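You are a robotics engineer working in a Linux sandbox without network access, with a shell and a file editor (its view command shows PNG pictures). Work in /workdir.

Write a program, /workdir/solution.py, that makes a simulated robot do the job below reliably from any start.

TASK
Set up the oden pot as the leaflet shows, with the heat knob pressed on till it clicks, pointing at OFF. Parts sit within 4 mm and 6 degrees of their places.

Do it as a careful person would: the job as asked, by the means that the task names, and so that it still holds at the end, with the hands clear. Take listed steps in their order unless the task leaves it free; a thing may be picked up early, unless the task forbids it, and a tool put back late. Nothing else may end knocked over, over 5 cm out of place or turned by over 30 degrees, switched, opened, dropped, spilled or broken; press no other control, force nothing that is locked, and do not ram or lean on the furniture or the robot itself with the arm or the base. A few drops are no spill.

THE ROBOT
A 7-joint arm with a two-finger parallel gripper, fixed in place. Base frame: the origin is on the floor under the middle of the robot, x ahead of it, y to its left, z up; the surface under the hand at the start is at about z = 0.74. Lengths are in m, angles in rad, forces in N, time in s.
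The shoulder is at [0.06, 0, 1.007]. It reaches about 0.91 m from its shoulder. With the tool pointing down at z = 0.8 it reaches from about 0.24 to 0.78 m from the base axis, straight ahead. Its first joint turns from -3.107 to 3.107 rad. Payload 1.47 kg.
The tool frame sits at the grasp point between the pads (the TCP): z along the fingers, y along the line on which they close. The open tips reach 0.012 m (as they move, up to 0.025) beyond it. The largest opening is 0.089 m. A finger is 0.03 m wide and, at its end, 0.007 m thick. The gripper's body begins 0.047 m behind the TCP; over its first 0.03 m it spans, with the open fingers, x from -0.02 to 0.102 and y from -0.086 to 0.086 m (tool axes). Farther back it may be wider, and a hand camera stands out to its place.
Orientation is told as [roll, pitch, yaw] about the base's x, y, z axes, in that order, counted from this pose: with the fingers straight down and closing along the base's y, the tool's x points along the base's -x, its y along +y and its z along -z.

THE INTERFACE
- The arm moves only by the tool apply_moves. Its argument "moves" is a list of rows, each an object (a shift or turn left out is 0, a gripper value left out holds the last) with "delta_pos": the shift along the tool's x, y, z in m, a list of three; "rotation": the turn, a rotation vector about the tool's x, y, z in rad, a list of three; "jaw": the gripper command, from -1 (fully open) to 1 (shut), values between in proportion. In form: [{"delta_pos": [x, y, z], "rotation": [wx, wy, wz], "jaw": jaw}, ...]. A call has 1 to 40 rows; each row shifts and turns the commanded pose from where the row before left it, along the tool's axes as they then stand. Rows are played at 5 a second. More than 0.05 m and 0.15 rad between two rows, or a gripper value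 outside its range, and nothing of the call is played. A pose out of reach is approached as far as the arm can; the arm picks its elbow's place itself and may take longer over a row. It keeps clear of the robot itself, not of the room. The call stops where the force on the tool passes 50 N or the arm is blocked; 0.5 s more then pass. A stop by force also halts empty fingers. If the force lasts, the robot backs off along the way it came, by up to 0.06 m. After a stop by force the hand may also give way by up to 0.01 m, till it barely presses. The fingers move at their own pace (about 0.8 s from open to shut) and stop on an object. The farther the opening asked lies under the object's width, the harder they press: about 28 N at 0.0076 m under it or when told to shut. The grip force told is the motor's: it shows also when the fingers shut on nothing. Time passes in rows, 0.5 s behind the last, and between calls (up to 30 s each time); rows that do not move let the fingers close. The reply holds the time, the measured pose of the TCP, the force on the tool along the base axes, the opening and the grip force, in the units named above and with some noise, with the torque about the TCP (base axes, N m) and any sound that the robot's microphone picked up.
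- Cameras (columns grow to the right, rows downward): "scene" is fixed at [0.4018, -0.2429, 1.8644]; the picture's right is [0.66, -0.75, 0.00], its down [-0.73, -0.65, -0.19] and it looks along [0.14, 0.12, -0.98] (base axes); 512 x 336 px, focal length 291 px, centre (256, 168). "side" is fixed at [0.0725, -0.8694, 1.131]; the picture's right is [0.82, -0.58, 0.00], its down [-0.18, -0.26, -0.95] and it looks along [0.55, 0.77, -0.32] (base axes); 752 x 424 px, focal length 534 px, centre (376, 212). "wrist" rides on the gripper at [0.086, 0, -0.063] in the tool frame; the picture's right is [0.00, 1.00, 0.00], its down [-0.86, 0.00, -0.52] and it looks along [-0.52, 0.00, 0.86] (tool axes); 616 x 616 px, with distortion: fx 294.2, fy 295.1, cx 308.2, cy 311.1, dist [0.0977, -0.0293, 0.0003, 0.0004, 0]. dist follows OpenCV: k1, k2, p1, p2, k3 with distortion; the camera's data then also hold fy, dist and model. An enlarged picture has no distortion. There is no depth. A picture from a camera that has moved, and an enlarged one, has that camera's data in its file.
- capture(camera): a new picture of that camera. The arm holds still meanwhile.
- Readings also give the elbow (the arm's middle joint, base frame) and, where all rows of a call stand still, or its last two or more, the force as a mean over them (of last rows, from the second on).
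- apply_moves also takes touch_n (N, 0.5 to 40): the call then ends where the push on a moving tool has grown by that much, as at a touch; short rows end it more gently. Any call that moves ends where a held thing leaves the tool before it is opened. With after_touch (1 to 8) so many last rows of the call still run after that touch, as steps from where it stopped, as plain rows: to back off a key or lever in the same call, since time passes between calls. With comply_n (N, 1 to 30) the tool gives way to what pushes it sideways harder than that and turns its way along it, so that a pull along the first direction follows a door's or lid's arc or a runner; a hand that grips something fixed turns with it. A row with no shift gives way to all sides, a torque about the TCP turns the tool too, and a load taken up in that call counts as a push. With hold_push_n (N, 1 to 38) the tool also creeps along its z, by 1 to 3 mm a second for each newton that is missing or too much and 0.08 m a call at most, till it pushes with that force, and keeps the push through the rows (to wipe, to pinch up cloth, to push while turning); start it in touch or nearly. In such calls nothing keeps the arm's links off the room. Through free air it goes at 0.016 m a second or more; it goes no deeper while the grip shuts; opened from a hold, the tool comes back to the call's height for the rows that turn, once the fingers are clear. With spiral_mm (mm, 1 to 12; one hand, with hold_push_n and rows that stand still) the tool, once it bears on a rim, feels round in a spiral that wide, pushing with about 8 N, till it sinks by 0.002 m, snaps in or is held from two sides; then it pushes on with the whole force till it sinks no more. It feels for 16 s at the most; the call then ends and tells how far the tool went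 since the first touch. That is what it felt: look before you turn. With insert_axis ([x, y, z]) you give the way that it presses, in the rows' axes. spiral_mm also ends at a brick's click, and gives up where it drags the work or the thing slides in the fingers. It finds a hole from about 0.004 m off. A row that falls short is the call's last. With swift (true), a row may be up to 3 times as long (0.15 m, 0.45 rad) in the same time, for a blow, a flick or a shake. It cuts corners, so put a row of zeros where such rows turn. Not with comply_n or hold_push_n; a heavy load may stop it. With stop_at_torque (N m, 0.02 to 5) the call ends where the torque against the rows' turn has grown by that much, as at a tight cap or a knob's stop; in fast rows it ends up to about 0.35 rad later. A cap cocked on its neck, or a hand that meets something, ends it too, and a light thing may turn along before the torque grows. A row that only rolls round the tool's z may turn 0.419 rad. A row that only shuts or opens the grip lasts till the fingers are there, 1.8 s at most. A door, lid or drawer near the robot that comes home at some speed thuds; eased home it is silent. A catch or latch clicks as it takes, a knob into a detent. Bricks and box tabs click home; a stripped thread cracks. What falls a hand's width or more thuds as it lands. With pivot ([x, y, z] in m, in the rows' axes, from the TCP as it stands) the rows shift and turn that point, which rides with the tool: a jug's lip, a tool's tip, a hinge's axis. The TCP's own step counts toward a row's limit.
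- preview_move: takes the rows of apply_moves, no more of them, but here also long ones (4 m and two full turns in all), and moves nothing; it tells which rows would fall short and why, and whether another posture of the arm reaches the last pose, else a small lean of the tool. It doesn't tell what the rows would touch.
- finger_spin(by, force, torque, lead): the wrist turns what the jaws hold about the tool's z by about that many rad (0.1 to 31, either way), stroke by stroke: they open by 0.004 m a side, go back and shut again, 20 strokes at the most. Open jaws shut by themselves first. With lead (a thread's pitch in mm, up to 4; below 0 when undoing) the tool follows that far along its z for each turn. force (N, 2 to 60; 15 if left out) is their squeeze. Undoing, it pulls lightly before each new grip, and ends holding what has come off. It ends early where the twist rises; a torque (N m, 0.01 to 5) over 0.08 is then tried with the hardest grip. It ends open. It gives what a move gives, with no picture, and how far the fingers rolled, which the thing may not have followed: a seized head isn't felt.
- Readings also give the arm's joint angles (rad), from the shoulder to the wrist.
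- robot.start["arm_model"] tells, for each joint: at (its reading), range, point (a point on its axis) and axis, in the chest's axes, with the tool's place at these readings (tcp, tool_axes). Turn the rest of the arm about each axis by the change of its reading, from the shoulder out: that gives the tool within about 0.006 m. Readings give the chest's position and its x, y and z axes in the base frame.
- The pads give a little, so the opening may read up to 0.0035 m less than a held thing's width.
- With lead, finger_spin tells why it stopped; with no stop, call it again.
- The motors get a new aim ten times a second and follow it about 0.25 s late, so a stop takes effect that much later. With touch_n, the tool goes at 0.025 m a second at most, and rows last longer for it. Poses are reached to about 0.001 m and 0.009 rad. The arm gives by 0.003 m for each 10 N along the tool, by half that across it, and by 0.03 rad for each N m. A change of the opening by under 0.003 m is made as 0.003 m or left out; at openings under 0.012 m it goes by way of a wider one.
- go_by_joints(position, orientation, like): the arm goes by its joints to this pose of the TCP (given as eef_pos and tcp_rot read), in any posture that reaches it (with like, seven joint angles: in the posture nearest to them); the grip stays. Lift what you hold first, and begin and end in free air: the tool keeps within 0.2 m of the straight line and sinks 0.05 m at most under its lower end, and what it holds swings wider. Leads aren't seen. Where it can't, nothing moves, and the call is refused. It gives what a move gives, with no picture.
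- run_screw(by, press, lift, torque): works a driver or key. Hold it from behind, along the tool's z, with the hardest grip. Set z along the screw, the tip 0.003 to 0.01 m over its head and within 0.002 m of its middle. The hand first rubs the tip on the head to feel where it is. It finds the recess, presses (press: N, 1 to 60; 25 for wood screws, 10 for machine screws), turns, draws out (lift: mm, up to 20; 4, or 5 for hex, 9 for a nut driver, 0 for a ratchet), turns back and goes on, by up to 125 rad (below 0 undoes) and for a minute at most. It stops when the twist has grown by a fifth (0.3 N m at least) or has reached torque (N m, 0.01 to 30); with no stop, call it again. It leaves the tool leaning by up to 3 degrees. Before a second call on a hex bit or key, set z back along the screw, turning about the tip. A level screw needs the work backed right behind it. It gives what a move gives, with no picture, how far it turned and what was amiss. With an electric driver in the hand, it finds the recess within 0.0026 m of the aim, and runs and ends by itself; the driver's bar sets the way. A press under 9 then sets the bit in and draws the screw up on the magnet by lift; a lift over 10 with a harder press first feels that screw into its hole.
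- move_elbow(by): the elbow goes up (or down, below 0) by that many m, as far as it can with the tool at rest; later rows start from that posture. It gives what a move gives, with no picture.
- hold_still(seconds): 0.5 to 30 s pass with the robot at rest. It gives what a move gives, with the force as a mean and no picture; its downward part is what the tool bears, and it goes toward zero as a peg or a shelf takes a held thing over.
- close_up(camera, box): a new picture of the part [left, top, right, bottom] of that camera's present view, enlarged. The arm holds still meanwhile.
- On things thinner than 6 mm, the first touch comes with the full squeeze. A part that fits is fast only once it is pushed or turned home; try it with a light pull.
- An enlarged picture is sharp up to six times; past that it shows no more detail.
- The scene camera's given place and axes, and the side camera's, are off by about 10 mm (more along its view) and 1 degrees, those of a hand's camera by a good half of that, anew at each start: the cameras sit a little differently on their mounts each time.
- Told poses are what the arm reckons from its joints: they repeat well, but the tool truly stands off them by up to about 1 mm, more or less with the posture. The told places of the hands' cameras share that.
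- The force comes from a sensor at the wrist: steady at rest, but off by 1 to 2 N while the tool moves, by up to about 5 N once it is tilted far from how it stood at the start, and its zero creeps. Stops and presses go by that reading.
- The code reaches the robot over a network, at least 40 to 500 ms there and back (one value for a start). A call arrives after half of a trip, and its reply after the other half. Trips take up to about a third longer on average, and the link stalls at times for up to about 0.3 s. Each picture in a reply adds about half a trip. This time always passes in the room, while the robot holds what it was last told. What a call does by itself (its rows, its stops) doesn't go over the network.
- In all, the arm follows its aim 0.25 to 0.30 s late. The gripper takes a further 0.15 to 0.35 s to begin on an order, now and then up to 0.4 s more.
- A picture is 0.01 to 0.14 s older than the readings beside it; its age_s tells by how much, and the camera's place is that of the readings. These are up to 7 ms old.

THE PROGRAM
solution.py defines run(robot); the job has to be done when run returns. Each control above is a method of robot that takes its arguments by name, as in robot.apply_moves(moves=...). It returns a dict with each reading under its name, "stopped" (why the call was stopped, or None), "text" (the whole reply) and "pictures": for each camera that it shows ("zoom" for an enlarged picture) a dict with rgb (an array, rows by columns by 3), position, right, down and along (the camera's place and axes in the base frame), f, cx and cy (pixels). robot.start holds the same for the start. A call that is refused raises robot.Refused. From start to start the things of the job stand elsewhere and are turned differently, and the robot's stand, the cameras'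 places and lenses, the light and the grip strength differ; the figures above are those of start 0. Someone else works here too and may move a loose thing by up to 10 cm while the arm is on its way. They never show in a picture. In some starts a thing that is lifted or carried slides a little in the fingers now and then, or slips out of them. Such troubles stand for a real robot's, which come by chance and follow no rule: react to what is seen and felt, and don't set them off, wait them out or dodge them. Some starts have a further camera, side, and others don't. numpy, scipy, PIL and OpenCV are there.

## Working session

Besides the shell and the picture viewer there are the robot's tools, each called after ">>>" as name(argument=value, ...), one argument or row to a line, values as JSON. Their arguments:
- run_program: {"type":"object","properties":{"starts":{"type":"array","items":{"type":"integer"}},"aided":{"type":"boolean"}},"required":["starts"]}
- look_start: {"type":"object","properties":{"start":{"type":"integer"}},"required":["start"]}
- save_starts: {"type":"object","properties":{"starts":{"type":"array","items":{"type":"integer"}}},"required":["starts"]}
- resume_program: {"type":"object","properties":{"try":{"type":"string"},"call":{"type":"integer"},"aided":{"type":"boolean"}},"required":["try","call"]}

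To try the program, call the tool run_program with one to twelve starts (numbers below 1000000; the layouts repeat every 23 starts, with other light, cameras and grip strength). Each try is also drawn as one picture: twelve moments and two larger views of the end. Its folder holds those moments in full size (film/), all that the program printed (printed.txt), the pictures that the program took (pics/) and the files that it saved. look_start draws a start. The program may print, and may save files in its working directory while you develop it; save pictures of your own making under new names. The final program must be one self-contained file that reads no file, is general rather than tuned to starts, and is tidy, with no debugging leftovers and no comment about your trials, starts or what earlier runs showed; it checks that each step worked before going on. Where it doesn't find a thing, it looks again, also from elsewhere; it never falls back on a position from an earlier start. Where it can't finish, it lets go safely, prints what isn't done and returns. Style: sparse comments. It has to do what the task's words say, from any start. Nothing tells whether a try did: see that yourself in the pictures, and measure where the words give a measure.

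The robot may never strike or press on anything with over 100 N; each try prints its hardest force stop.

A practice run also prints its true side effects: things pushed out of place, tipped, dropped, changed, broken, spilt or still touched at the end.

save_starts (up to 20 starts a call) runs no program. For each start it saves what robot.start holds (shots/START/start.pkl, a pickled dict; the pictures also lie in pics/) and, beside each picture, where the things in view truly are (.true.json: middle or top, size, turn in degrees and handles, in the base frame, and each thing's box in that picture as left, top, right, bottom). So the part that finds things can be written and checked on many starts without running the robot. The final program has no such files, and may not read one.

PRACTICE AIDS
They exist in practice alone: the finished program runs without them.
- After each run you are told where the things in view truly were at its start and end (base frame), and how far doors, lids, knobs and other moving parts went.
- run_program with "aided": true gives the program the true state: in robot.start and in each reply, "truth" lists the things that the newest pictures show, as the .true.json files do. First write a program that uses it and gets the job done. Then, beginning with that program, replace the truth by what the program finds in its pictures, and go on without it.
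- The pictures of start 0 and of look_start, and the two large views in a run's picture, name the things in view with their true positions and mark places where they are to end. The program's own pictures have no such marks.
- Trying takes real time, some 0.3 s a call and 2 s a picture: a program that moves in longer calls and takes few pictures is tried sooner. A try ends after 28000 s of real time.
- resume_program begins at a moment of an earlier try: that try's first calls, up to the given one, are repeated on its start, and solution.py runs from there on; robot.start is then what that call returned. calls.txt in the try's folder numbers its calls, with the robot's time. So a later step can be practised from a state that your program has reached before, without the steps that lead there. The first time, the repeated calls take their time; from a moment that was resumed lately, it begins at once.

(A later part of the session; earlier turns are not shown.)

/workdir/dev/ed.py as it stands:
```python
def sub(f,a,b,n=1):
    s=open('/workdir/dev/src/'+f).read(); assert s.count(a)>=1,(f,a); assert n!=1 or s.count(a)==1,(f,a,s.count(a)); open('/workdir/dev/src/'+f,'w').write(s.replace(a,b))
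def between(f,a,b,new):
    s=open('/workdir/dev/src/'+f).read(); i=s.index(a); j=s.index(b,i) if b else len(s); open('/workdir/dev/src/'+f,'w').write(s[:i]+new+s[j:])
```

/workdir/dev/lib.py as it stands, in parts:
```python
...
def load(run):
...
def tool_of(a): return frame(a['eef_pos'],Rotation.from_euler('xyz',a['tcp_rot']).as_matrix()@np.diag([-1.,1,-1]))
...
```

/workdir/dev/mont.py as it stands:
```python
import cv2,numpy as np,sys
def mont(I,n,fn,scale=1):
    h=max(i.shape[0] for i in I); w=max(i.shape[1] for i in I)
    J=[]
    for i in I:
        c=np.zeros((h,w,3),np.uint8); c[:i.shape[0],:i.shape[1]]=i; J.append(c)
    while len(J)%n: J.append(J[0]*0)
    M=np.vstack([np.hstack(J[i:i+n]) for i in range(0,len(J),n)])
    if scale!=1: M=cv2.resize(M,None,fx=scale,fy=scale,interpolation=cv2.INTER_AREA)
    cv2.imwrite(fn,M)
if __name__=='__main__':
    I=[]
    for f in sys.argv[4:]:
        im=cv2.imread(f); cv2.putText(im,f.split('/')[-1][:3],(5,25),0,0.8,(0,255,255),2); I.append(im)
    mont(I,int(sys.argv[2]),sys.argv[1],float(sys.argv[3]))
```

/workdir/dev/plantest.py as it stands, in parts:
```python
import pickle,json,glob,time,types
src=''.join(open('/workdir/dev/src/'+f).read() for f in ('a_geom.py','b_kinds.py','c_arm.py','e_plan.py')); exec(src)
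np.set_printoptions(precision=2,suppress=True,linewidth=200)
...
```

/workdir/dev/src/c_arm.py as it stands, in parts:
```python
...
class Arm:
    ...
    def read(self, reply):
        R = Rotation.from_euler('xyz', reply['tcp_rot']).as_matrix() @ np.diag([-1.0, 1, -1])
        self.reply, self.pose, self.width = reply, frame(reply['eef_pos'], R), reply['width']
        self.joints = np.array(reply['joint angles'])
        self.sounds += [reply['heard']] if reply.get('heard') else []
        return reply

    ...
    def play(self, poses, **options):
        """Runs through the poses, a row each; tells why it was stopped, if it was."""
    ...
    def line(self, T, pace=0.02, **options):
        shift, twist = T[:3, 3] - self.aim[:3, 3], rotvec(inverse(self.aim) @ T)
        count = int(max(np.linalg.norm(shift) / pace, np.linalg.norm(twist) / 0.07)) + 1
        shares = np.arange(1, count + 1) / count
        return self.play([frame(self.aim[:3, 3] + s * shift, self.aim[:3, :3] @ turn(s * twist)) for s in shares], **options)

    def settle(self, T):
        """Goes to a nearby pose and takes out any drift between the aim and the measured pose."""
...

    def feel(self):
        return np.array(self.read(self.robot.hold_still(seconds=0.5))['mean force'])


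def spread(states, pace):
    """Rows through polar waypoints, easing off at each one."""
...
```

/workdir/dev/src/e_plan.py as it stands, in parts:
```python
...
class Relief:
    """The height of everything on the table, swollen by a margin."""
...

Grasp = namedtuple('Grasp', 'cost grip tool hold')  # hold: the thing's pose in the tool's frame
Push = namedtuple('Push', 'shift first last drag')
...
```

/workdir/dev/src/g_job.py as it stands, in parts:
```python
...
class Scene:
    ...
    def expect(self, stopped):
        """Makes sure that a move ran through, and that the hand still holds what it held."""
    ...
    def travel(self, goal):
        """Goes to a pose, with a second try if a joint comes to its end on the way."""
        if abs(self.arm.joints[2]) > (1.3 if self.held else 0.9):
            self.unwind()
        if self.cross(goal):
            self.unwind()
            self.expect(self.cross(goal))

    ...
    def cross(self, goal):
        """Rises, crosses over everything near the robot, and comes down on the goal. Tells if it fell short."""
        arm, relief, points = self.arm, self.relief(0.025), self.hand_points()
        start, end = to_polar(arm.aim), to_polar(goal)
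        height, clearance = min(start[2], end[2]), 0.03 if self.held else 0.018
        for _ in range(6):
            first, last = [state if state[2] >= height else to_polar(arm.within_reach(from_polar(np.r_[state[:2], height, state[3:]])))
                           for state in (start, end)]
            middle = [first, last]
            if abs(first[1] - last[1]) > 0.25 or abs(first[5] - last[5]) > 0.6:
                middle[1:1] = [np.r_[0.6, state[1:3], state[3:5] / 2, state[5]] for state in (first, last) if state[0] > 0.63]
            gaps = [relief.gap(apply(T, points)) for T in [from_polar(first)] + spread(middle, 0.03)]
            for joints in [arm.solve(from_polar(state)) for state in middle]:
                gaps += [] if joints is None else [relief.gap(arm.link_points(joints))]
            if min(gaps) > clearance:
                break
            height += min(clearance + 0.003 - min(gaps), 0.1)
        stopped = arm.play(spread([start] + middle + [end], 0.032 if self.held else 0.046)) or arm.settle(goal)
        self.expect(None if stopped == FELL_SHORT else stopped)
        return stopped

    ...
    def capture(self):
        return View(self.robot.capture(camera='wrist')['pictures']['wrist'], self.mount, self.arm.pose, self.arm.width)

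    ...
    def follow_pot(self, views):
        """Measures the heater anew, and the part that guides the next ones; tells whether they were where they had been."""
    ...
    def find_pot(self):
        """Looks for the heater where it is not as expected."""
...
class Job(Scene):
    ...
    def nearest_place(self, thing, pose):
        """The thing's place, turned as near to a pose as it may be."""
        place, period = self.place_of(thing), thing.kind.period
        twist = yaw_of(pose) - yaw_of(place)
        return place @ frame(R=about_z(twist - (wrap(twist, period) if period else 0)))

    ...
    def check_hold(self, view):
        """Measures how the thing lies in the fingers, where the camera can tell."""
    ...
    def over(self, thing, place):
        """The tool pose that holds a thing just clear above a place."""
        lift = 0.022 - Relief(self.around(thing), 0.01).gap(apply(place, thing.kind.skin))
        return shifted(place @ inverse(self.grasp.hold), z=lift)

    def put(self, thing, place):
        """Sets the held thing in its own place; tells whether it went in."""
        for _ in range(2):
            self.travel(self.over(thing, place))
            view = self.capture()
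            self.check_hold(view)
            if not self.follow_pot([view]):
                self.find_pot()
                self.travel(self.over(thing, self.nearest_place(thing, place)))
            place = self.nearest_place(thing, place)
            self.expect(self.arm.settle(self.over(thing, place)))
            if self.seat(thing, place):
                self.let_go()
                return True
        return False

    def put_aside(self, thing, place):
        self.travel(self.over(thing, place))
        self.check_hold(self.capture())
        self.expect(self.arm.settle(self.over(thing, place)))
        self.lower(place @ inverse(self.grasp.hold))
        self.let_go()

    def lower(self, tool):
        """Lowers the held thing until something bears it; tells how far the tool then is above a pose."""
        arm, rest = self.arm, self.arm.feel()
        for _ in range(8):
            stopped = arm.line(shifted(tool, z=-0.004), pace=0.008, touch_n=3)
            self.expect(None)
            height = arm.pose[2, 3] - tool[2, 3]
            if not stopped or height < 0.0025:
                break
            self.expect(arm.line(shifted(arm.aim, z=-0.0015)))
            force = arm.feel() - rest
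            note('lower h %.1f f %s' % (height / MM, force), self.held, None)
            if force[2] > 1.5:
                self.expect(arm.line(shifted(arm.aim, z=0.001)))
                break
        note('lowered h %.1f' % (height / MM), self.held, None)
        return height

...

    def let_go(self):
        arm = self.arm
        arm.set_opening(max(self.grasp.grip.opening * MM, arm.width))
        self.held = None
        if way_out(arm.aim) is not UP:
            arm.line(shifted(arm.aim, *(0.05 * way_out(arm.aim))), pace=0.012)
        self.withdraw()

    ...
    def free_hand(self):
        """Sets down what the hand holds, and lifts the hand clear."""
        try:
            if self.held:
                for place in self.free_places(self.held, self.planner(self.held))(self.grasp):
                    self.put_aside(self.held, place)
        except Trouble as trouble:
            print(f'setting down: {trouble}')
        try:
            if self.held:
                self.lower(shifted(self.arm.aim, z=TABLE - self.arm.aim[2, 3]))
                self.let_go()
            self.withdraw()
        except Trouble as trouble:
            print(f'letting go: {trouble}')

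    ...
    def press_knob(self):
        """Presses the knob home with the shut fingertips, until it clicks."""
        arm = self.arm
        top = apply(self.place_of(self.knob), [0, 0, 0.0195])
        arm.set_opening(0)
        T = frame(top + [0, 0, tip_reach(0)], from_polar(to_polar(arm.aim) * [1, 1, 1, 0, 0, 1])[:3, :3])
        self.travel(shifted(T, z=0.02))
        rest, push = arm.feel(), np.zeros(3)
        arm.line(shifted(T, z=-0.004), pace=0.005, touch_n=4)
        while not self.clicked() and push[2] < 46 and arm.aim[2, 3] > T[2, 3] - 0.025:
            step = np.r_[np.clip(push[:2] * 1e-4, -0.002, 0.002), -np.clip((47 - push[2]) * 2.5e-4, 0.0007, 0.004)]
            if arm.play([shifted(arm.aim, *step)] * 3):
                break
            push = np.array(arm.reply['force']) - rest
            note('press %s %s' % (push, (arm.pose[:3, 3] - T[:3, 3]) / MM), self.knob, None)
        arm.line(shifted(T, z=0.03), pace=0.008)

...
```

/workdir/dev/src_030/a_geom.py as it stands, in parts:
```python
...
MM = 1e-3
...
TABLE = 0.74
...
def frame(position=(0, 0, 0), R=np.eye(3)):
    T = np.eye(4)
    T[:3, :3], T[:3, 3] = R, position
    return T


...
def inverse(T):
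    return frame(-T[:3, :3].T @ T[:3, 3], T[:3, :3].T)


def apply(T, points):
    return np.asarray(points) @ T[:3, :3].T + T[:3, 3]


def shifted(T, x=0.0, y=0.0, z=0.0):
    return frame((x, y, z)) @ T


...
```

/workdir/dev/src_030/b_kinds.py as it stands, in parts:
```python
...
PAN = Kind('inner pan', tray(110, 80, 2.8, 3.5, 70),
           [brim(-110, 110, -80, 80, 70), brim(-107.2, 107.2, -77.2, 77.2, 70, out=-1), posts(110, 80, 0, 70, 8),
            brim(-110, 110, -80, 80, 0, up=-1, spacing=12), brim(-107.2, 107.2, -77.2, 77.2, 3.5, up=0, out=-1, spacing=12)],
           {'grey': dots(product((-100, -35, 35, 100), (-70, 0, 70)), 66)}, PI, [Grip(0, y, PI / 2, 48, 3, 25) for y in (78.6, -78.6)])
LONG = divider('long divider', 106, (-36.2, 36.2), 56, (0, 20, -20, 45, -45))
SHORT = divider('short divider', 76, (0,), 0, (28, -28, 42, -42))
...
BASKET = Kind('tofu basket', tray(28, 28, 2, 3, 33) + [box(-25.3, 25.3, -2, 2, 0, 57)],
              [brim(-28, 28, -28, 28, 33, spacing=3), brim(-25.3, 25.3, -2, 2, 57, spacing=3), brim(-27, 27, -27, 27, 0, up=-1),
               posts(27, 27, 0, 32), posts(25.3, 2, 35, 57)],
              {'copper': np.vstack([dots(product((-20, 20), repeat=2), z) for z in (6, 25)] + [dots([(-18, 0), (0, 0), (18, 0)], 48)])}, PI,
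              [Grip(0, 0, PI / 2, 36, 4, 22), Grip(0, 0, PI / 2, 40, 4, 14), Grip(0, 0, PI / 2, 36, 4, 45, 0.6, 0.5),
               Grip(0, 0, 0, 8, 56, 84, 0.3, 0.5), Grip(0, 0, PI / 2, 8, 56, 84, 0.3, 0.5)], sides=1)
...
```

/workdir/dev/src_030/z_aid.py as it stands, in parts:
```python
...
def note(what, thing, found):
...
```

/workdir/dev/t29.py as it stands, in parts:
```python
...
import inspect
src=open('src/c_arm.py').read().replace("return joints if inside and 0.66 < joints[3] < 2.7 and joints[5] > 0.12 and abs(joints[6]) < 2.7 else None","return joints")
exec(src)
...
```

```bash
cd /workdir/dev; cat > t33.py <<'E'
from lib import *
np.set_printoptions(precision=3,suppress=True,linewidth=200)
for d in sorted(glob.glob('/workdir/runs/02[89]*')+glob.glob('/workdir/runs/03*')):
    if not os.path.exists(d+'/log.pkl'): continue
    L=pickle.load(open(d+'/log.pkl','rb')); rest=None; hold=None; cnt=0
    for i,e in enumerate(L):
        if e['call']=='capture' and 'hold' in e: hold=e['hold']; rest=None; cnt=0; tr=e.get('truth')
        if e['call']=='hold_still':
            nts=[n for n in e.get('notes',[]) if n[0].startswith('lower h')]
            if not nts and rest is None: rest=e
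            if nts and rest is not None and cnt<2:
                F=np.array(e['mean force'])-rest['mean force']; M=np.array(e['ft_torque'])-rest['ft_torque']
                if F[2]>1.0:
                    cnt+=1
                    tool=tool_of(e); pose=tool@hold; rz=pose[2,3]-tool[2,3]
                    r=np.array([(rz*F[0]-M[1])/F[2],(M[0]+rz*F[1])/F[2],rz])+tool[:3,3]
                    print(d.split('/')[-1],e['n'],nts[0][1],nts[0][0][:14],'F',pose[:3,:3].T@F,'M',M,'contact',(apply(inverse(pose),r)/MM).round(0))
E
python t33.py | cut -c1-200 | head -90
```

```text
028_start230 141 inner pan lower h 42.8 f F [-0.119 -1.994  2.354] M [-0.03  0.13  0.  ] contact [21. 87. -0.]
028_start231 102 inner pan lower h 7.5 f  F [-0.026 -0.388  3.747] M [ 0.26  0.02 -0.03] contact [-5. 17.  0.]
028_start231 197 short divider lower h 16.1 f F [0.551 0.732 3.119] M [-0.08 -0.02 -0.02] contact [-78. -15.  -0.]
028_start231 230 tofu basket lower h 7.0 f  F [-0.194  0.067  3.449] M [ 0.04 -0.06  0.  ] contact [22.  8.  0.]
028_start233 194 short divider lower h 67.7 f F [0.154 0.046 2.861] M [ 0.01 -0.08  0.  ] contact [-73.  -2.  -1.]
028_start233 201 short divider lower h 67.4 f F [ 0.347 -0.461  3.369] M [ 0.02 -0.09  0.01] contact [-75.   4.  -0.]
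028_start233 257 short divider lower h 67.2 f F [-0.136  0.022  2.79 ] M [ 0.01 -0.1   0.01] contact [-75.  -1.  -0.]
028_start233 264 short divider lower h 67.1 f F [-0.139 -0.182  2.759] M [-0.01 -0.09 -0.02] contact [-71.  10.  -1.]
028_start233 320 short divider lower h 66.7 f F [-0.434 -0.425  2.886] M [ 0.01 -0.05 -0.01] contact [-51.   6.  -0.]
028_start233 327 short divider lower h 66.5 f F [ 0.042 -1.082  2.725] M [ 0.03 -0.07  0.02] contact [-69.  13.  -0.]
028_start233 383 short divider lower h 5.1 f  F [-0.506  0.013  1.993] M [-0.16 -0.07 -0.01] contact [60.  1. -0.]
028_start234 232 short divider lower h 15.0 f F [ 1.004 -0.028  3.212] M [-0.05 -0.16  0.01] contact [-95.  15.  -0.]
028_start234 268 short divider lower h 23.6 f F [-0.41  -0.027  1.17 ] M [ 0.03  0.14 -0.01] contact [111. -22.   0.]
028_start234 379 pierced lid lower h 5.1 f  F [0.033 0.241 1.44 ] M [ 0.09 -0.11  0.01] contact [-65.  68.  -0.]
028_start234 382 pierced lid lower h 3.7 f  F [ 0.116 -0.064  2.721] M [ 0.12 -0.24 -0.04] contact [-48.  88.  -1.]
028_start235 85 heat knob lower h 8.8 f  F [-0.41   0.881  1.809] M [ 0.   -0.04 -0.01] contact [7. 8. 0.]
028_start235 136 inner pan lower h 54.0 f F [0.082 0.925 1.323] M [-0.1   0.08 -0.05] contact [-79. -68.  -0.]
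028_start235 142 inner pan lower h 12.0 f F [ 0.225 -0.071  1.619] M [ 0.12  0.22 -0.1 ] contact [67. 59. -0.]
029_start230 99 inner pan lower h 56.6 f F [ 0.269 -0.717  3.428] M [0.09 0.   0.  ] contact [-32.  91.   0.]
029_start230 106 inner pan lower h 56.0 f F [ 3.889 -1.694  4.156] M [-0.13  0.1   0.59] contact [-34.  88.   1.]
029_start231 170 short divider lower h 63.7 f F [ 1.556 -0.387  1.124] M [ 0.08 -0.06  0.01] contact [-56. -45.  -0.]
029_start231 206 short divider lower h 65.0 f F [3.743 0.149 2.768] M [ 0.11 -0.01 -0.01] contact [-64. -13.  -0.]
029_start231 213 short divider lower h 3.1 f  F [0.195 0.683 3.221] M [ 0.14 -0.03  0.  ] contact [ 10. -27.   0.]
029_start232 58 heat knob lower h 8.5 f  F [-0.602  1.935  2.181] M [0.02 0.22 0.  ] contact [-32.  67.   0.]
029_start236 112 inner pan lower h 43.1 f F [-0.183 -2.426  3.625] M [ 0.26  0.   -0.04] contact [15. 56.  0.]
029_start237 372 mustard pot lower h 2.6 f  F [ 0.155 -0.759  3.794] M [-0.07  0.06  0.01] contact [-1. 32.  0.]
029_start238 64 heat knob lower h 8.5 f  F [ 2.055 -0.407  2.415] M [ 0.01 -0.04  0.  ] contact [-40.   6.   1.]
029_start238 116 inner pan lower h 3.8 f  F [0.118 0.137 2.742] M [0.33 0.01 0.01] contact [-40. -40.  -0.]
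029_start238 188 short divider lower h 65.3 f F [-0.942  0.077  2.845] M [ 0.17 -0.03 -0.01] contact [ 99. -32.  -1.]
029_start238 195 short divider lower h 4.6 f  F [0.023 0.617 3.348] M [ 0.09 -0.08 -0.02] contact [ 45. -41.   3.]
029_start238 232 short divider lower h 3.0 f  F [ 0.094 -0.417  1.03 ] M [ 0.   -0.01 -0.04] contact [-36.  13.   0.]
030_start236 110 inner pan lower h 42.1 f F [-0.537 -1.313  1.966] M [ 0.08  0.05 -0.08] contact [51. 91.  0.]
030_start236 161 long divider lower h 10.4 f F [0.494 0.088 3.311] M [ 0.   -0.22  0.01] contact [-74. -11.  -0.]
030_start241 178 short divider lower h 24.1 f F [2.365 0.034 1.263] M [0.26 0.11 0.  ] contact [87. 49. -0.]
030_start241 190 short divider lower h 2.7 f  F [-0.419 -0.26   2.933] M [0.26 0.09 0.02] contact [73. 20. -0.]
030_start241 267 tofu basket lower h 5.3 f  F [-0.163  0.097  2.751] M [ 0.01 -0.01  0.01] contact [ 6.  1. -0.]
030_start241 339 pierced lid lower h 5.0 f  F [-0.613  0.531  2.104] M [ 0.04 -0.12 -0.03] contact [-47. -19.  -1.]
031_start245 69 heat knob lower h 7.4 f  F [2.357 1.7   2.105] M [-0.04  0.05  0.  ] contact [-16.   3.  -0.]
031_start245 153 long divider lower h 64.6 f F [-1.172  0.041  2.238] M [0.08 0.24 0.  ] contact [151.   2.  -1.]
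031_start245 160 long divider lower h 30.9 f F [-0.284 -0.06   3.154] M [-0.04 -0.15  0.02] contact [-38.  -3.   5.]
031_start245 203 long divider lower h 30.1 f F [-0.902 -0.366  4.037] M [-0.11 -0.12 -0.04] contact [-18.  21.  -0.]
031_start245 210 long divider lower h 30.1 f F [-0.568  0.205  3.754] M [ 0.1   0.21 -0.01] contact [ 77. -10.   1.]
031_start245 335 long divider lower h 13.0 f F [-0.128  0.176  3.94 ] M [ 0.   -0.01  0.04] contact [-1. -3. -0.]
031_start247 107 inner pan lower h 6.0 f  F [ 0.284 -0.013  3.868] M [-0.23 -0.34 -0.01] contact [71.  5. -0.]
031_start247 169 short divider lower h 64.2 f F [0.563 0.298 3.24 ] M [-0.14 -0.06  0.01] contact [-97. -16.  -0.]
031_start247 286 short divider lower h 6.8 f  F [-0.753 -0.046  2.552] M [0.26 0.08 0.01] contact [80. 14. -0.]
031_start247 496 mustard pot lower h 6.0 f  F [-1.081  1.206  3.428] M [0. 0. 0.] contact [ 12. -14.  -0.]
031_start248 199 short divider lower h 65.3 f F [-0.749  0.108  2.003] M [0.02 0.02 0.01] contact [ 68. -13.  -0.]
031_start248 209 short divider lower h 59.1 f F [-1.497  0.574  2.93 ] M [-0.01  0.03  0.03] contact [77. -8. -0.]
031_start248 262 short divider lower h 54.9 f F [-0.589  0.327  3.492] M [0.02 0.04 0.  ] contact [ 58. -11.  -0.]
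031_start248 269 short divider lower h 54.1 f F [-0.747 -0.766  3.182] M [0.07 0.06 0.05] contact [70. -7.  0.]
031_start248 507 short divider lower h 42.5 f F [ 0.32  -0.017  3.47 ] M [0.   0.06 0.  ] contact [-16.   0.  -0.]
031_start248 514 short divider lower h 3.8 f  F [ 0.212 -0.014  3.054] M [-0.03 -0.06  0.  ] contact [-52.  10.  -4.]
031_start248 654 plain lid lower h 8.9 f  F [-0.446 -0.874  2.566] M [0.16 0.01 0.01] contact [70. 18.  0.]
031_start248 754 mustard pot lower h 5.5 f  F [-3.372  0.619  3.555] M [ 0.11  0.1  -0.03] contact [-3.  6. -0.]
031_start249 191 short divider lower h 65.5 f F [-0.356  0.526  3.009] M [0.03 0.08 0.01] contact [80.  4. -0.]
031_start249 198 short divider lower h 64.7 f F [-0.596 -0.312  2.99 ] M [ 0.04  0.05 -0.02] contact [81. 10.  0.]
031_start249 254 short divider lower h 59.7 f F [-0.739  0.087  3.109] M [0.05 0.04 0.  ] contact [83. -2.  0.]
031_start249 261 short divider lower h 59.8 f F [-0.502  0.041  2.919] M [0.04 0.08 0.05] contact [86. 13.  1.]
031_start249 328 short divider lower h 17.6 f F [0.574 0.407 2.36 ] M [ 0.23  0.   -0.03] contact [-63. -10.  -0.]
```

```bash
cd /workdir/dev; cp -r src src_031; python - <<'E'
from ed import *
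sub('c_arm.py','''    def feel(self):
        return np.array(self.read(self.robot.hold_still(seconds=0.5))['mean force'])
''','''    def feel(self):
        """The force and the torque on the resting tool."""
        reply = self.read(self.robot.hold_still(seconds=0.5))
        return np.array([reply['mean force'], reply['ft_torque']])
''')
sub('g_job.py','rest, push = arm.feel(), np.zeros(3)','rest, push = arm.feel()[0], np.zeros(3)')
sub('e_plan.py',"Grasp = namedtuple('Grasp', 'cost grip tool hold')  # hold: the thing's pose in the tool's frame",
"# hold: the thing's pose in the tool's frame; sag: how much lower than that it may hang.\nGrasp = namedtuple('Grasp', 'cost grip tool hold sag', defaults=(0.0,))")
sub('g_job.py',"height, clearance = min(start[2], end[2]), 0.03 if self.held else 0.018","height, clearance = min(start[2], end[2]), 0.03 + self.grasp.sag if self.held else 0.018")
sub('g_job.py',"lift = 0.022 - Relief(","lift = 0.022 + self.grasp.sag - Relief(")
between('g_job.py','    def put(self','    def let_go(','''    def put(self, thing, place):
        """Sets the held thing in its own place; tells whether it went in."""
        for _ in range(1 if thing in self.dividers else 2):
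            self.travel(self.over(thing, place))
            view = self.capture()
            self.check_hold(view)
            if not self.follow_pot([view]):
                self.find_pot()
                self.travel(self.over(thing, self.nearest_place(thing, place)))
            place = self.nearest_place(thing, place)
            self.expect(self.arm.settle(self.over(thing, place)))
            if self.seat(thing, place):
                self.let_go()
                return True
        self.grasp = self.grasp._replace(sag=thing.kind.radius / 2)
        return False

    def put_aside(self, thing, place):
        self.travel(self.over(thing, place))
        self.check_hold(self.capture())
        self.expect(self.arm.settle(self.over(thing, place)))
        self.lower(place @ inverse(self.grasp.hold), self.arm.feel())
        self.let_go()

    def lower(self, tool, rest):
        """Lowers the held thing until something bears it.
        Tells how far the tool then is above a pose, and where on its foot the thing is borne."""
        arm, spot = self.arm, np.zeros(3)
        for _ in range(8):
            stopped = arm.line(shifted(tool, z=-0.004), pace=0.008, touch_n=3)
            self.expect(None)
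            height = arm.pose[2, 3] - tool[2, 3]
            if not stopped or height < 0.0025:
                break
            self.expect(arm.line(shifted(arm.aim, z=-0.0015)))
            force, torque = arm.feel() - rest
            note('lower h %.1f f %s' % (height / MM, force), self.held, None)
            if force[2] > 1.5:
                lever = (np.cross(UP, torque) + (self.held.pose - arm.pose)[2, 3] * force) / force[2]
                spot = apply(inverse(self.held.pose), arm.pose[:3, 3] + lever)
                self.expect(arm.line(shifted(arm.aim, z=0.001)))
                break
        note('lowered h %.1f spot %s' % (height / MM, spot / MM), self.held, None)
        return height, spot

    def seat(self, thing, place):
        """Lowers the held thing into a place. Where it catches on an edge, it feels for the way in."""
        arm, tool, rest = self.arm, place @ inverse(self.grasp.hold), self.arm.feel()
        slack = 0.021 if thing.kind in (PAN, LONG, SHORT, BASKET) else 0.0035
        steps, spirals = 0, 0
        while True:
            height, spot = self.lower(tool, rest)
            if height < slack:
                return True
            if thing in self.dividers and height > 0.05 and abs(spot[0]) > 0.4 * thing.kind.radius and steps < 8:
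                # One end rests on the pan's rim; pressing would turn the plate in the fingers.
                steps, shift = steps + 1, -0.0016 * np.sign(spot[0]) * place[:3, 0]
                tool = shifted(tool, *shift)
                self.expect(arm.line(shifted(arm.aim, z=0.004)) or arm.line(shifted(tool, z=height + 0.004)))
            elif spirals < 2:
                spirals += 1
                arm.play([arm.aim] * 5, hold_push_n=6, spiral_mm=4, insert_axis=(-arm.aim[2, :3]).tolist())
                note('spiral %s %s' % ((arm.pose[:3, 3] - tool[:3, 3]) / MM, arm.reply['text'][-200:].replace('\\n', ' ')), thing, None)
                self.expect(None)
                arm.aim, tool = frame(arm.pose[:3, 3], tool[:3, :3]), shifted(tool, *(arm.pose - tool)[:2, 3])
                self.expect(arm.line(shifted(arm.aim, z=0.001)))
            else:
                return False

''')
sub('g_job.py',"self.lower(shifted(self.arm.aim, z=TABLE - self.arm.aim[2, 3]))","self.lower(shifted(self.arm.aim, z=TABLE - self.arm.aim[2, 3]), self.arm.feel())")
E
grep -n "feel()" src/*.py; python - <<'E'
import numpy as np
UP=np.array([0,0,1.]); r=np.array([.07,-.02,-.04]); F=np.array([.5,-.3,3]); M=np.cross(r,F)
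print((np.cross(UP,M)+r[2]*F)/F[2])
E
```

```text
src/g_job.py:631:        self.lower(place @ inverse(self.grasp.hold), self.arm.feel())
src/g_job.py:645:            force, torque = arm.feel() - rest
src/g_job.py:657:        arm, tool, rest = self.arm, place @ inverse(self.grasp.hold), self.arm.feel()
src/g_job.py:723:                self.lower(shifted(self.arm.aim, z=TABLE - self.arm.aim[2, 3]), self.arm.feel())
src/g_job.py:738:        rest, push = arm.feel()[0], np.zeros(3)
[ 0.07 -0.02 -0.04]
```

```bash
cd /workdir/dev; python - <<'E'
from ed import *
sub('g_job.py',"    def lower(self, tool, rest):","    def lower(self, tool, rest, pace=0.008):")
sub('g_job.py',"stopped = arm.line(shifted(tool, z=-0.004), pace=0.008, touch_n=3)","stopped = arm.line(shifted(tool, z=-0.004), pace=pace, touch_n=3)")
sub('g_job.py',"height, spot = self.lower(tool, rest)\n","height, spot = self.lower(tool, rest, 0.0025 if steps else 0.008)\n")
E
sh build.sh; cat src/x_resume.py; cat src/x1.py; python - <<'E'
used=set(range(23))|{101,102,104,105,106,107}|set(range(230,250))
for l in (16,19,20,21,22,0,1,4,7,14): print(l,[s for s in range(250,330) if s%23==l])
E
```

```text
def _run(robot):
    import glob, os
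    s = robot.start
    for f in sorted(glob.glob('/workdir/runs/*/log.pkl')):
        if not any(k in f for k in open('/workdir/dev/resume.txt').read().split()): continue
        L = pickle.load(open(f, 'rb')); hit = [i for i, e in enumerate(L) if 'eef_pos' in e and abs(e['t'] - s['t']) < .3 and np.allclose(e['eef_pos'], s['eef_pos'], atol=5e-4)]
        if hit: break
    e = [e for e in L[hit[0]:] if 'world' in e][0]
    if 'arm_model' not in s:
        s0 = pickle.load(open('/workdir/shots/%d/start.pkl' % (int(f.split('start')[1].split('/')[0]) % 23), 'rb')); print('model from shots')
        robot.start = dict(s, arm_model=s0['arm_model'])
    job = Job(robot); job.mount[:] = e['mount']; job.shade = e['shade']
    for t, (n, p) in zip(job.things, e['world']): t.pose = p
    for t in job.parts:
        t.placed = bool(t.pose is not None and np.linalg.norm(job.misfit(t)[:3, 3]) < .004)
        if not t.placed: break
    def survey():
        job.map_table(job.sweep(0))
    job.survey = survey
    stop = job.pending()[0]; pend = job.pending
    job.pending = lambda: [] if stop.placed else pend()
    try: job.set_up()
    except (Trouble, Stuck, robot.Refused) as reason:
        job.free_hand(); print(f'not done ({reason})')
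    job.capture()

def drop_on_way(job, goal, row):
    arm = job.arm
    def play(poses, **k):
        batch = [arm.aim] + list(poses[:row + 3]); rows = []
        for i, (a, b) in enumerate(zip(batch, batch[1:])):
            s = inverse(a) @ b; rows.append({'delta_pos': s[:3, 3].tolist(), 'rotation': rotvec(s).tolist()})
            if i == min(row, len(batch) - 2): rows[-1]['jaw'] = float(1 - (arm.width + .005) / 0.0445)
        arm.read(arm.robot.apply_moves(moves=rows)); arm.aim = arm.pose
        del arm.play
        arm.reply['stopped'] = 'left the tool'
        try: job.expect(None)
        except Trouble: raise Trouble('forced drop')
    arm.play = play
    job.cross(goal)

def _put(job, thing, place, _put=Job.put):
    rnd = job.__dict__.setdefault('rnd', np.random.default_rng(int(job.heater.pose[0, 3] * 1e6)))
    if not getattr(thing, 'dropped', 0):
        thing.dropped = 1; k = thing.kind; st = to_polar(job.arm.aim)
        mode = SCRIPT(k, rnd)
        note('forced ' + mode, thing, None)
        if mode == 'way':
            drop_on_way(job, job.over(thing, place), rnd.integers(2, 20))
        elif mode == 'early':
            drop_on_way(job, job.over(thing, place), rnd.integers(0, 4))
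        elif mode == 'tilt':
            spot = job.free_spots(thing)[rnd.integers(0, 6)]; p = to_polar(frame(spot, DOWN))
            lean = -1.25 if k.sides else -.4
            T = from_polar([max(p[0], .58), p[1], TABLE + .09 + .06 * (k is WARMER), 0, lean, 0])
            job.travel(T); drop_on_way(job, shifted(job.arm.aim, z=.002), 0)
        elif mode == 'flat':
            spot = job.free_spots(thing)[rnd.integers(0, 3)]; p = to_polar(frame(spot, DOWN))
            job.travel(from_polar([p[0], p[1], TABLE + .11, .6 * rnd.choice([-1, 1]), 0, rnd.uniform(-.5, .5)])); drop_on_way(job, shifted(job.arm.aim, z=.002), 0)
    return _put(job, thing, place)
Job.put = _put
def SCRIPT(k, rnd):
    return 'way' if rnd.random() < .7 else 'none'
16 [269, 292, 315]
19 [272, 295, 318]
20 [250, 273, 296, 319]
21 [251, 274, 297, 320]
22 [252, 275, 298, 321]
0 [253, 276, 299, 322]
1 [254, 277, 300, 323]
4 [257, 280, 303, 326]
7 [260, 283, 306, 329]
14 [267, 290, 313]
```

>>> run_program(
  starts=[246,249,250,251,252,253],
  aided=true,
)

```text
start 246: the program ran to its end; ended at 962 s after 580 calls; force stops 0; side effects: none; picture: runs/032_start246/film.png
truly, at the start (base frame, m): oden heater middle [0.487, -0.079, 0.781], turned 20.0 degrees; inner pan middle [0.465, 0.318, 0.775], turned -175.0 degrees; long divider middle [0.766, 0.186, 0.778], turned -83.0 degrees; short divider middle [0.695, 0.177, 0.778], turned -83.0 degrees; short divider middle [0.731, 0.181, 0.778], turned -83.0 degrees; tofu basket middle [0.452, -0.464, 0.768], turned 55.0 degrees; pierced lid middle [0.412, -0.33, 0.758], turned -91.0 degrees; plain lid middle [0.652, -0.347, 0.758], turned 88.0 degrees; sake warmer middle [0.715, -0.226, 0.802], turned 167.0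 degrees; mustard pot middle [0.802, -0.349, 0.767], turned 56.0 degrees; heat knob middle [0.556, -0.446, 0.75], turned -148.0 degrees; divider stand middle [0.729, 0.181, 0.752], turned -83.0 degrees
truly, at the end (base frame, m): oden heater middle [0.487, -0.079, 0.781], turned 20.0 degrees; inner pan middle [0.458, -0.088, 0.799], turned -160.0 degrees; long divider middle [0.458, -0.088, 0.796], turned -160.0 degrees; short divider middle [0.424, -0.1, 0.796], turned 110.0 degrees; short divider middle [0.492, -0.076, 0.796], turned 110.0 degrees; tofu basket middle [0.54, -0.103, 0.796], turned -160.0 degrees; pierced lid middle [0.406, -0.107, 0.847], turned 20.0 degrees; plain lid middle [0.511, -0.07, 0.847], turned -160.0 degrees; sake warmer middle [0.377, -0.077, 0.83], turned -175.0 degrees; mustard pot middle [0.585, 0.001, 0.837], turned 75.0 degrees; heat knob middle [0.615, -0.081, 0.821], turned 20.0 degrees
real 931 cpu 83 calls 580 MB 383; 321/67 short divider: TROUBLE it does not go in

start 249: the program ran to its end; ended at 1589 s after 761 calls; force stops 0; side effects: none; picture: runs/032_start249/film.png
truly, at the start (base frame, m): oden heater middle [0.422, 0.094, 0.781], turned -140.0 degrees; inner pan middle [0.416, 0.428, 0.775], turned -126.0 degrees; long divider middle [0.742, 0.23, 0.778], turned -111.0 degrees; short divider middle [0.675, 0.256, 0.778], turned -111.0 degrees; short divider middle [0.709, 0.243, 0.778], turned -111.0 degrees; tofu basket middle [0.678, -0.044, 0.768], turned 157.0 degrees; pierced lid middle [0.439, -0.264, 0.758], turned -42.0 degrees; plain lid middle [0.636, -0.213, 0.758], turned 10.0 degrees; sake warmer middle [0.683, 0.068, 0.802], turned -161.0 degrees; mustard pot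 middle [0.758, -0.37, 0.767], turned -97.0 degrees; heat knob middle [0.625, -0.369, 0.75], turned 20.0 degrees; divider stand middle [0.707, 0.244, 0.752], turned -111.0 degrees
truly, at the end (base frame, m): oden heater middle [0.422, 0.094, 0.781], turned -140.0 degrees; inner pan middle [0.447, 0.114, 0.799], turned -140.0 degrees; long divider middle [0.447, 0.114, 0.796], turned -140.0 degrees; short divider middle [0.474, 0.137, 0.796], turned 130.0 degrees; short divider middle [0.419, 0.091, 0.796], turned 130.0 degrees; tofu basket middle [0.599, 0.039, 0.763], turned 103.0 degrees; pierced lid middle [0.439, -0.264, 0.758], turned -42.0 degrees; plain lid middle [0.636, -0.213, 0.758], turned 10.0 degrees; sake warmer middle [0.683, 0.068, 0.802], turned -161.0 degrees; mustard pot middle [0.758, -0.37, 0.767], turned -97.0 degrees; heat knob middle [0.302, 0.053, 0.821], turned -140.0 degrees; divider stand middle [0.707, 0.244, 0.752], turned -111.0 degrees; leaflet middle [0.92, 0.079, 0.873], turned -88.0 degrees
real 1378 cpu 325 calls 761 MB 468; 285/75 tofu basket: TROUBLE it slipped out of the fingers; not done (the tofu basket would not go into its place): tofu

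start 250: the program ran to its end; ended at 553 s after 374 calls; force stops 0; side effects: none; picture: runs/032_start250/film.png
truly, at the start (base frame, m): oden heater middle [0.482, -0.109, 0.781], turned -92.0 degrees; inner pan middle [0.351, 0.195, 0.775], turned -96.0 degrees; long divider middle [0.66, 0.205, 0.778], turned -125.0 degrees; short divider middle [0.602, 0.247, 0.778], turned -125.0 degrees; short divider middle [0.631, 0.226, 0.778], turned -125.0 degrees; tofu basket middle [0.558, -0.5, 0.768], turned -59.0 degrees; pierced lid middle [0.403, -0.402, 0.758], turned -2.0 degrees; plain lid middle [0.702, -0.388, 0.758], turned -95.0 degrees; sake warmer middle [0.757, -0.146, 0.802], turned 67.0 degrees; mustard pot middle [0.665, -0.542, 0.767], turned 109.0 degrees; heat knob middle [0.357, -0.544, 0.75], turned -22.0 degrees
truly, at the end (base frame, m): oden heater middle [0.482, -0.109, 0.781], turned -92.0 degrees; inner pan middle [0.483, -0.078, 0.799], turned 88.0 degrees; long divider middle [0.483, -0.078, 0.796], turned 88.0 degrees; short divider middle [0.483, -0.041, 0.796], turned 178.0 degrees; short divider middle [0.481, -0.114, 0.796], turned 178.0 degrees; tofu basket middle [0.441, -0.15, 0.796], turned -92.0 degrees; pierced lid middle [0.485, -0.023, 0.847], turned -92.0 degrees; plain lid middle [0.481, -0.134, 0.847], turned -92.0 degrees; sake warmer middle [0.524, -0.008, 0.83], turned 79.0 degrees; mustard pot middle [0.521, -0.229, 0.837], turned 71.0 degrees; heat knob middle [0.433, -0.227, 0.821], turned -93.0 degrees
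real 552 cpu 68 calls 374 MB 450

start 251: the program ran to its end; ended at 1070 s after 551 calls; force stops 0; side effects: none; picture: runs/032_start251/film.png
truly, at the start (base frame, m): oden heater middle [0.512, -0.111, 0.781], turned -87.0 degrees; inner pan middle [0.5, 0.187, 0.775], turned -88.0 degrees; long divider middle [0.734, 0.14, 0.778], turned -116.0 degrees; short divider middle [0.669, 0.171, 0.778], turned -116.0 degrees; short divider middle [0.702, 0.156, 0.778], turned -116.0 degrees; tofu basket middle [0.687, -0.558, 0.768], turned 131.0 degrees; pierced lid middle [0.395, -0.401, 0.758], turned -64.0 degrees; plain lid middle [0.62, -0.408, 0.758], turned 0.0 degrees; sake warmer middle [0.735, -0.158, 0.802], turned -24.0 degrees; mustard pot middle [0.741, -0.47, 0.767], turned -150.0 degrees; heat knob middle [0.5, -0.56, 0.75], turned -116.0 degrees
truly, at the end (base frame, m): oden heater middle [0.512, -0.111, 0.781], turned -87.0 degrees; inner pan middle [0.51, -0.079, 0.799], turned 93.0 degrees; long divider middle [0.51, -0.078, 0.796], turned 93.0 degrees; short divider middle [0.507, -0.042, 0.796], turned -177.0 degrees; short divider middle [0.511, -0.114, 0.796], turned -177.0 degrees; tofu basket middle [0.475, -0.154, 0.796], turned 93.0 degrees; pierced lid middle [0.507, -0.023, 0.847], turned -87.0 degrees; plain lid middle [0.514, -0.135, 0.847], turned -87.0 degrees; sake warmer middle [0.546, -0.006, 0.83], turned -14.0 degrees; mustard pot middle [0.561, -0.228, 0.837], turned -179.0 degrees; heat knob middle [0.474, -0.232, 0.821], turned -87.0 degrees
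real 893 cpu 103 calls 551 MB 384; 53/19 heat knob: TROUBLE it slipped out of the fingers; 200/51 inner pan: TROUBLE it slipped out of the fingers

start 252: the program ran to its end; ended at 767 s after 494 calls; force stops 2, the hardest at 84 N; side effects: none; picture: runs/032_start252/film.png
truly, at the start (base frame, m): oden heater middle [0.517, -0.071, 0.781], turned 84.0 degrees; inner pan middle [0.404, 0.228, 0.775], turned -6.0 degrees; long divider middle [0.678, 0.221, 0.778], turned -88.0 degrees; short divider middle [0.606, 0.218, 0.778], turned -88.0 degrees; short divider middle [0.642, 0.219, 0.778], turned -88.0 degrees; tofu basket middle [0.601, -0.506, 0.768], turned 57.0 degrees; pierced lid middle [0.524, -0.342, 0.758], turned 9.0 degrees; plain lid middle [0.735, -0.31, 0.758], turned 84.0 degrees; sake warmer middle [0.718, -0.057, 0.802], turned 148.0 degrees; mustard pot middle [0.745, -0.501, 0.767], turned -86.0 degrees; heat knob middle [0.471, -0.471, 0.75], turned 154.0 degrees
truly, at the end (base frame, m): oden heater middle [0.517, -0.071, 0.781], turned 84.0 degrees; inner pan middle [0.515, -0.1, 0.799], turned -96.0 degrees; long divider middle [0.516, -0.1, 0.796], turned 84.0 degrees; short divider middle [0.512, -0.136, 0.796], turned 173.0 degrees; short divider middle [0.52, -0.064, 0.796], turned 174.0 degrees; tofu basket middle [0.563, -0.033, 0.796], turned -97.0 degrees; pierced lid middle [0.511, -0.157, 0.847], turned 84.0 degrees; plain lid middle [0.52, -0.046, 0.847], turned -96.0 degrees; sake warmer middle [0.47, -0.17, 0.83], turned 132.0 degrees; mustard pot middle [0.487, 0.053, 0.837], turned 34.0 degrees; heat knob middle [0.574, 0.043, 0.821], turned 84.0 degrees
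real 748 cpu 94 calls 494 MB 429; 280/76 tofu basket: TROUBLE stopped in row 2: the force on t

start 253: the program ran to its end; ended at 637 s after 389 calls; force stops 0; side effects: none; picture: runs/032_start253/film.png
truly, at the start (base frame, m): oden heater middle [0.483, -0.029, 0.781], turned 85.0 degrees; inner pan middle [0.429, 0.282, 0.775], turned -74.0 degrees; long divider middle [0.676, 0.324, 0.778], turned -76.0 degrees; short divider middle [0.606, 0.308, 0.778], turned -76.0 degrees; short divider middle [0.641, 0.316, 0.778], turned -76.0 degrees; tofu basket middle [0.607, -0.497, 0.768], turned -110.0 degrees; pierced lid middle [0.447, -0.307, 0.758], turned 62.0 degrees; plain lid middle [0.667, -0.28, 0.758], turned 180.0 degrees; sake warmer middle [0.726, 0.077, 0.802], turned 61.0 degrees; mustard pot middle [0.718, -0.477, 0.767], turned 167.0 degrees; heat knob middle [0.412, -0.455, 0.75], turned -60.0 degrees; divider stand middle [0.639, 0.316, 0.752], turned -76.0 degrees
truly, at the end (base frame, m): oden heater middle [0.483, -0.029, 0.781], turned 85.0 degrees; inner pan middle [0.481, -0.062, 0.799], turned 85.0 degrees; long divider middle [0.482, -0.062, 0.796], turned 85.0 degrees; short divider middle [0.479, -0.098, 0.796], turned 174.0 degrees; short divider middle [0.486, -0.026, 0.796], turned 174.0 degrees; tofu basket middle [0.527, 0.007, 0.796], turned 84.0 degrees; pierced lid middle [0.476, -0.117, 0.847], turned 84.0 degrees; plain lid middle [0.486, -0.006, 0.847], turned -96.0 degrees; sake warmer middle [0.435, -0.13, 0.83], turned 40.0 degrees; mustard pot middle [0.453, 0.092, 0.837], turned 121.0 degrees; heat knob middle [0.539, 0.085, 0.821], turned 84.0 degrees
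real 609 cpu 70 calls 389 MB 384
```

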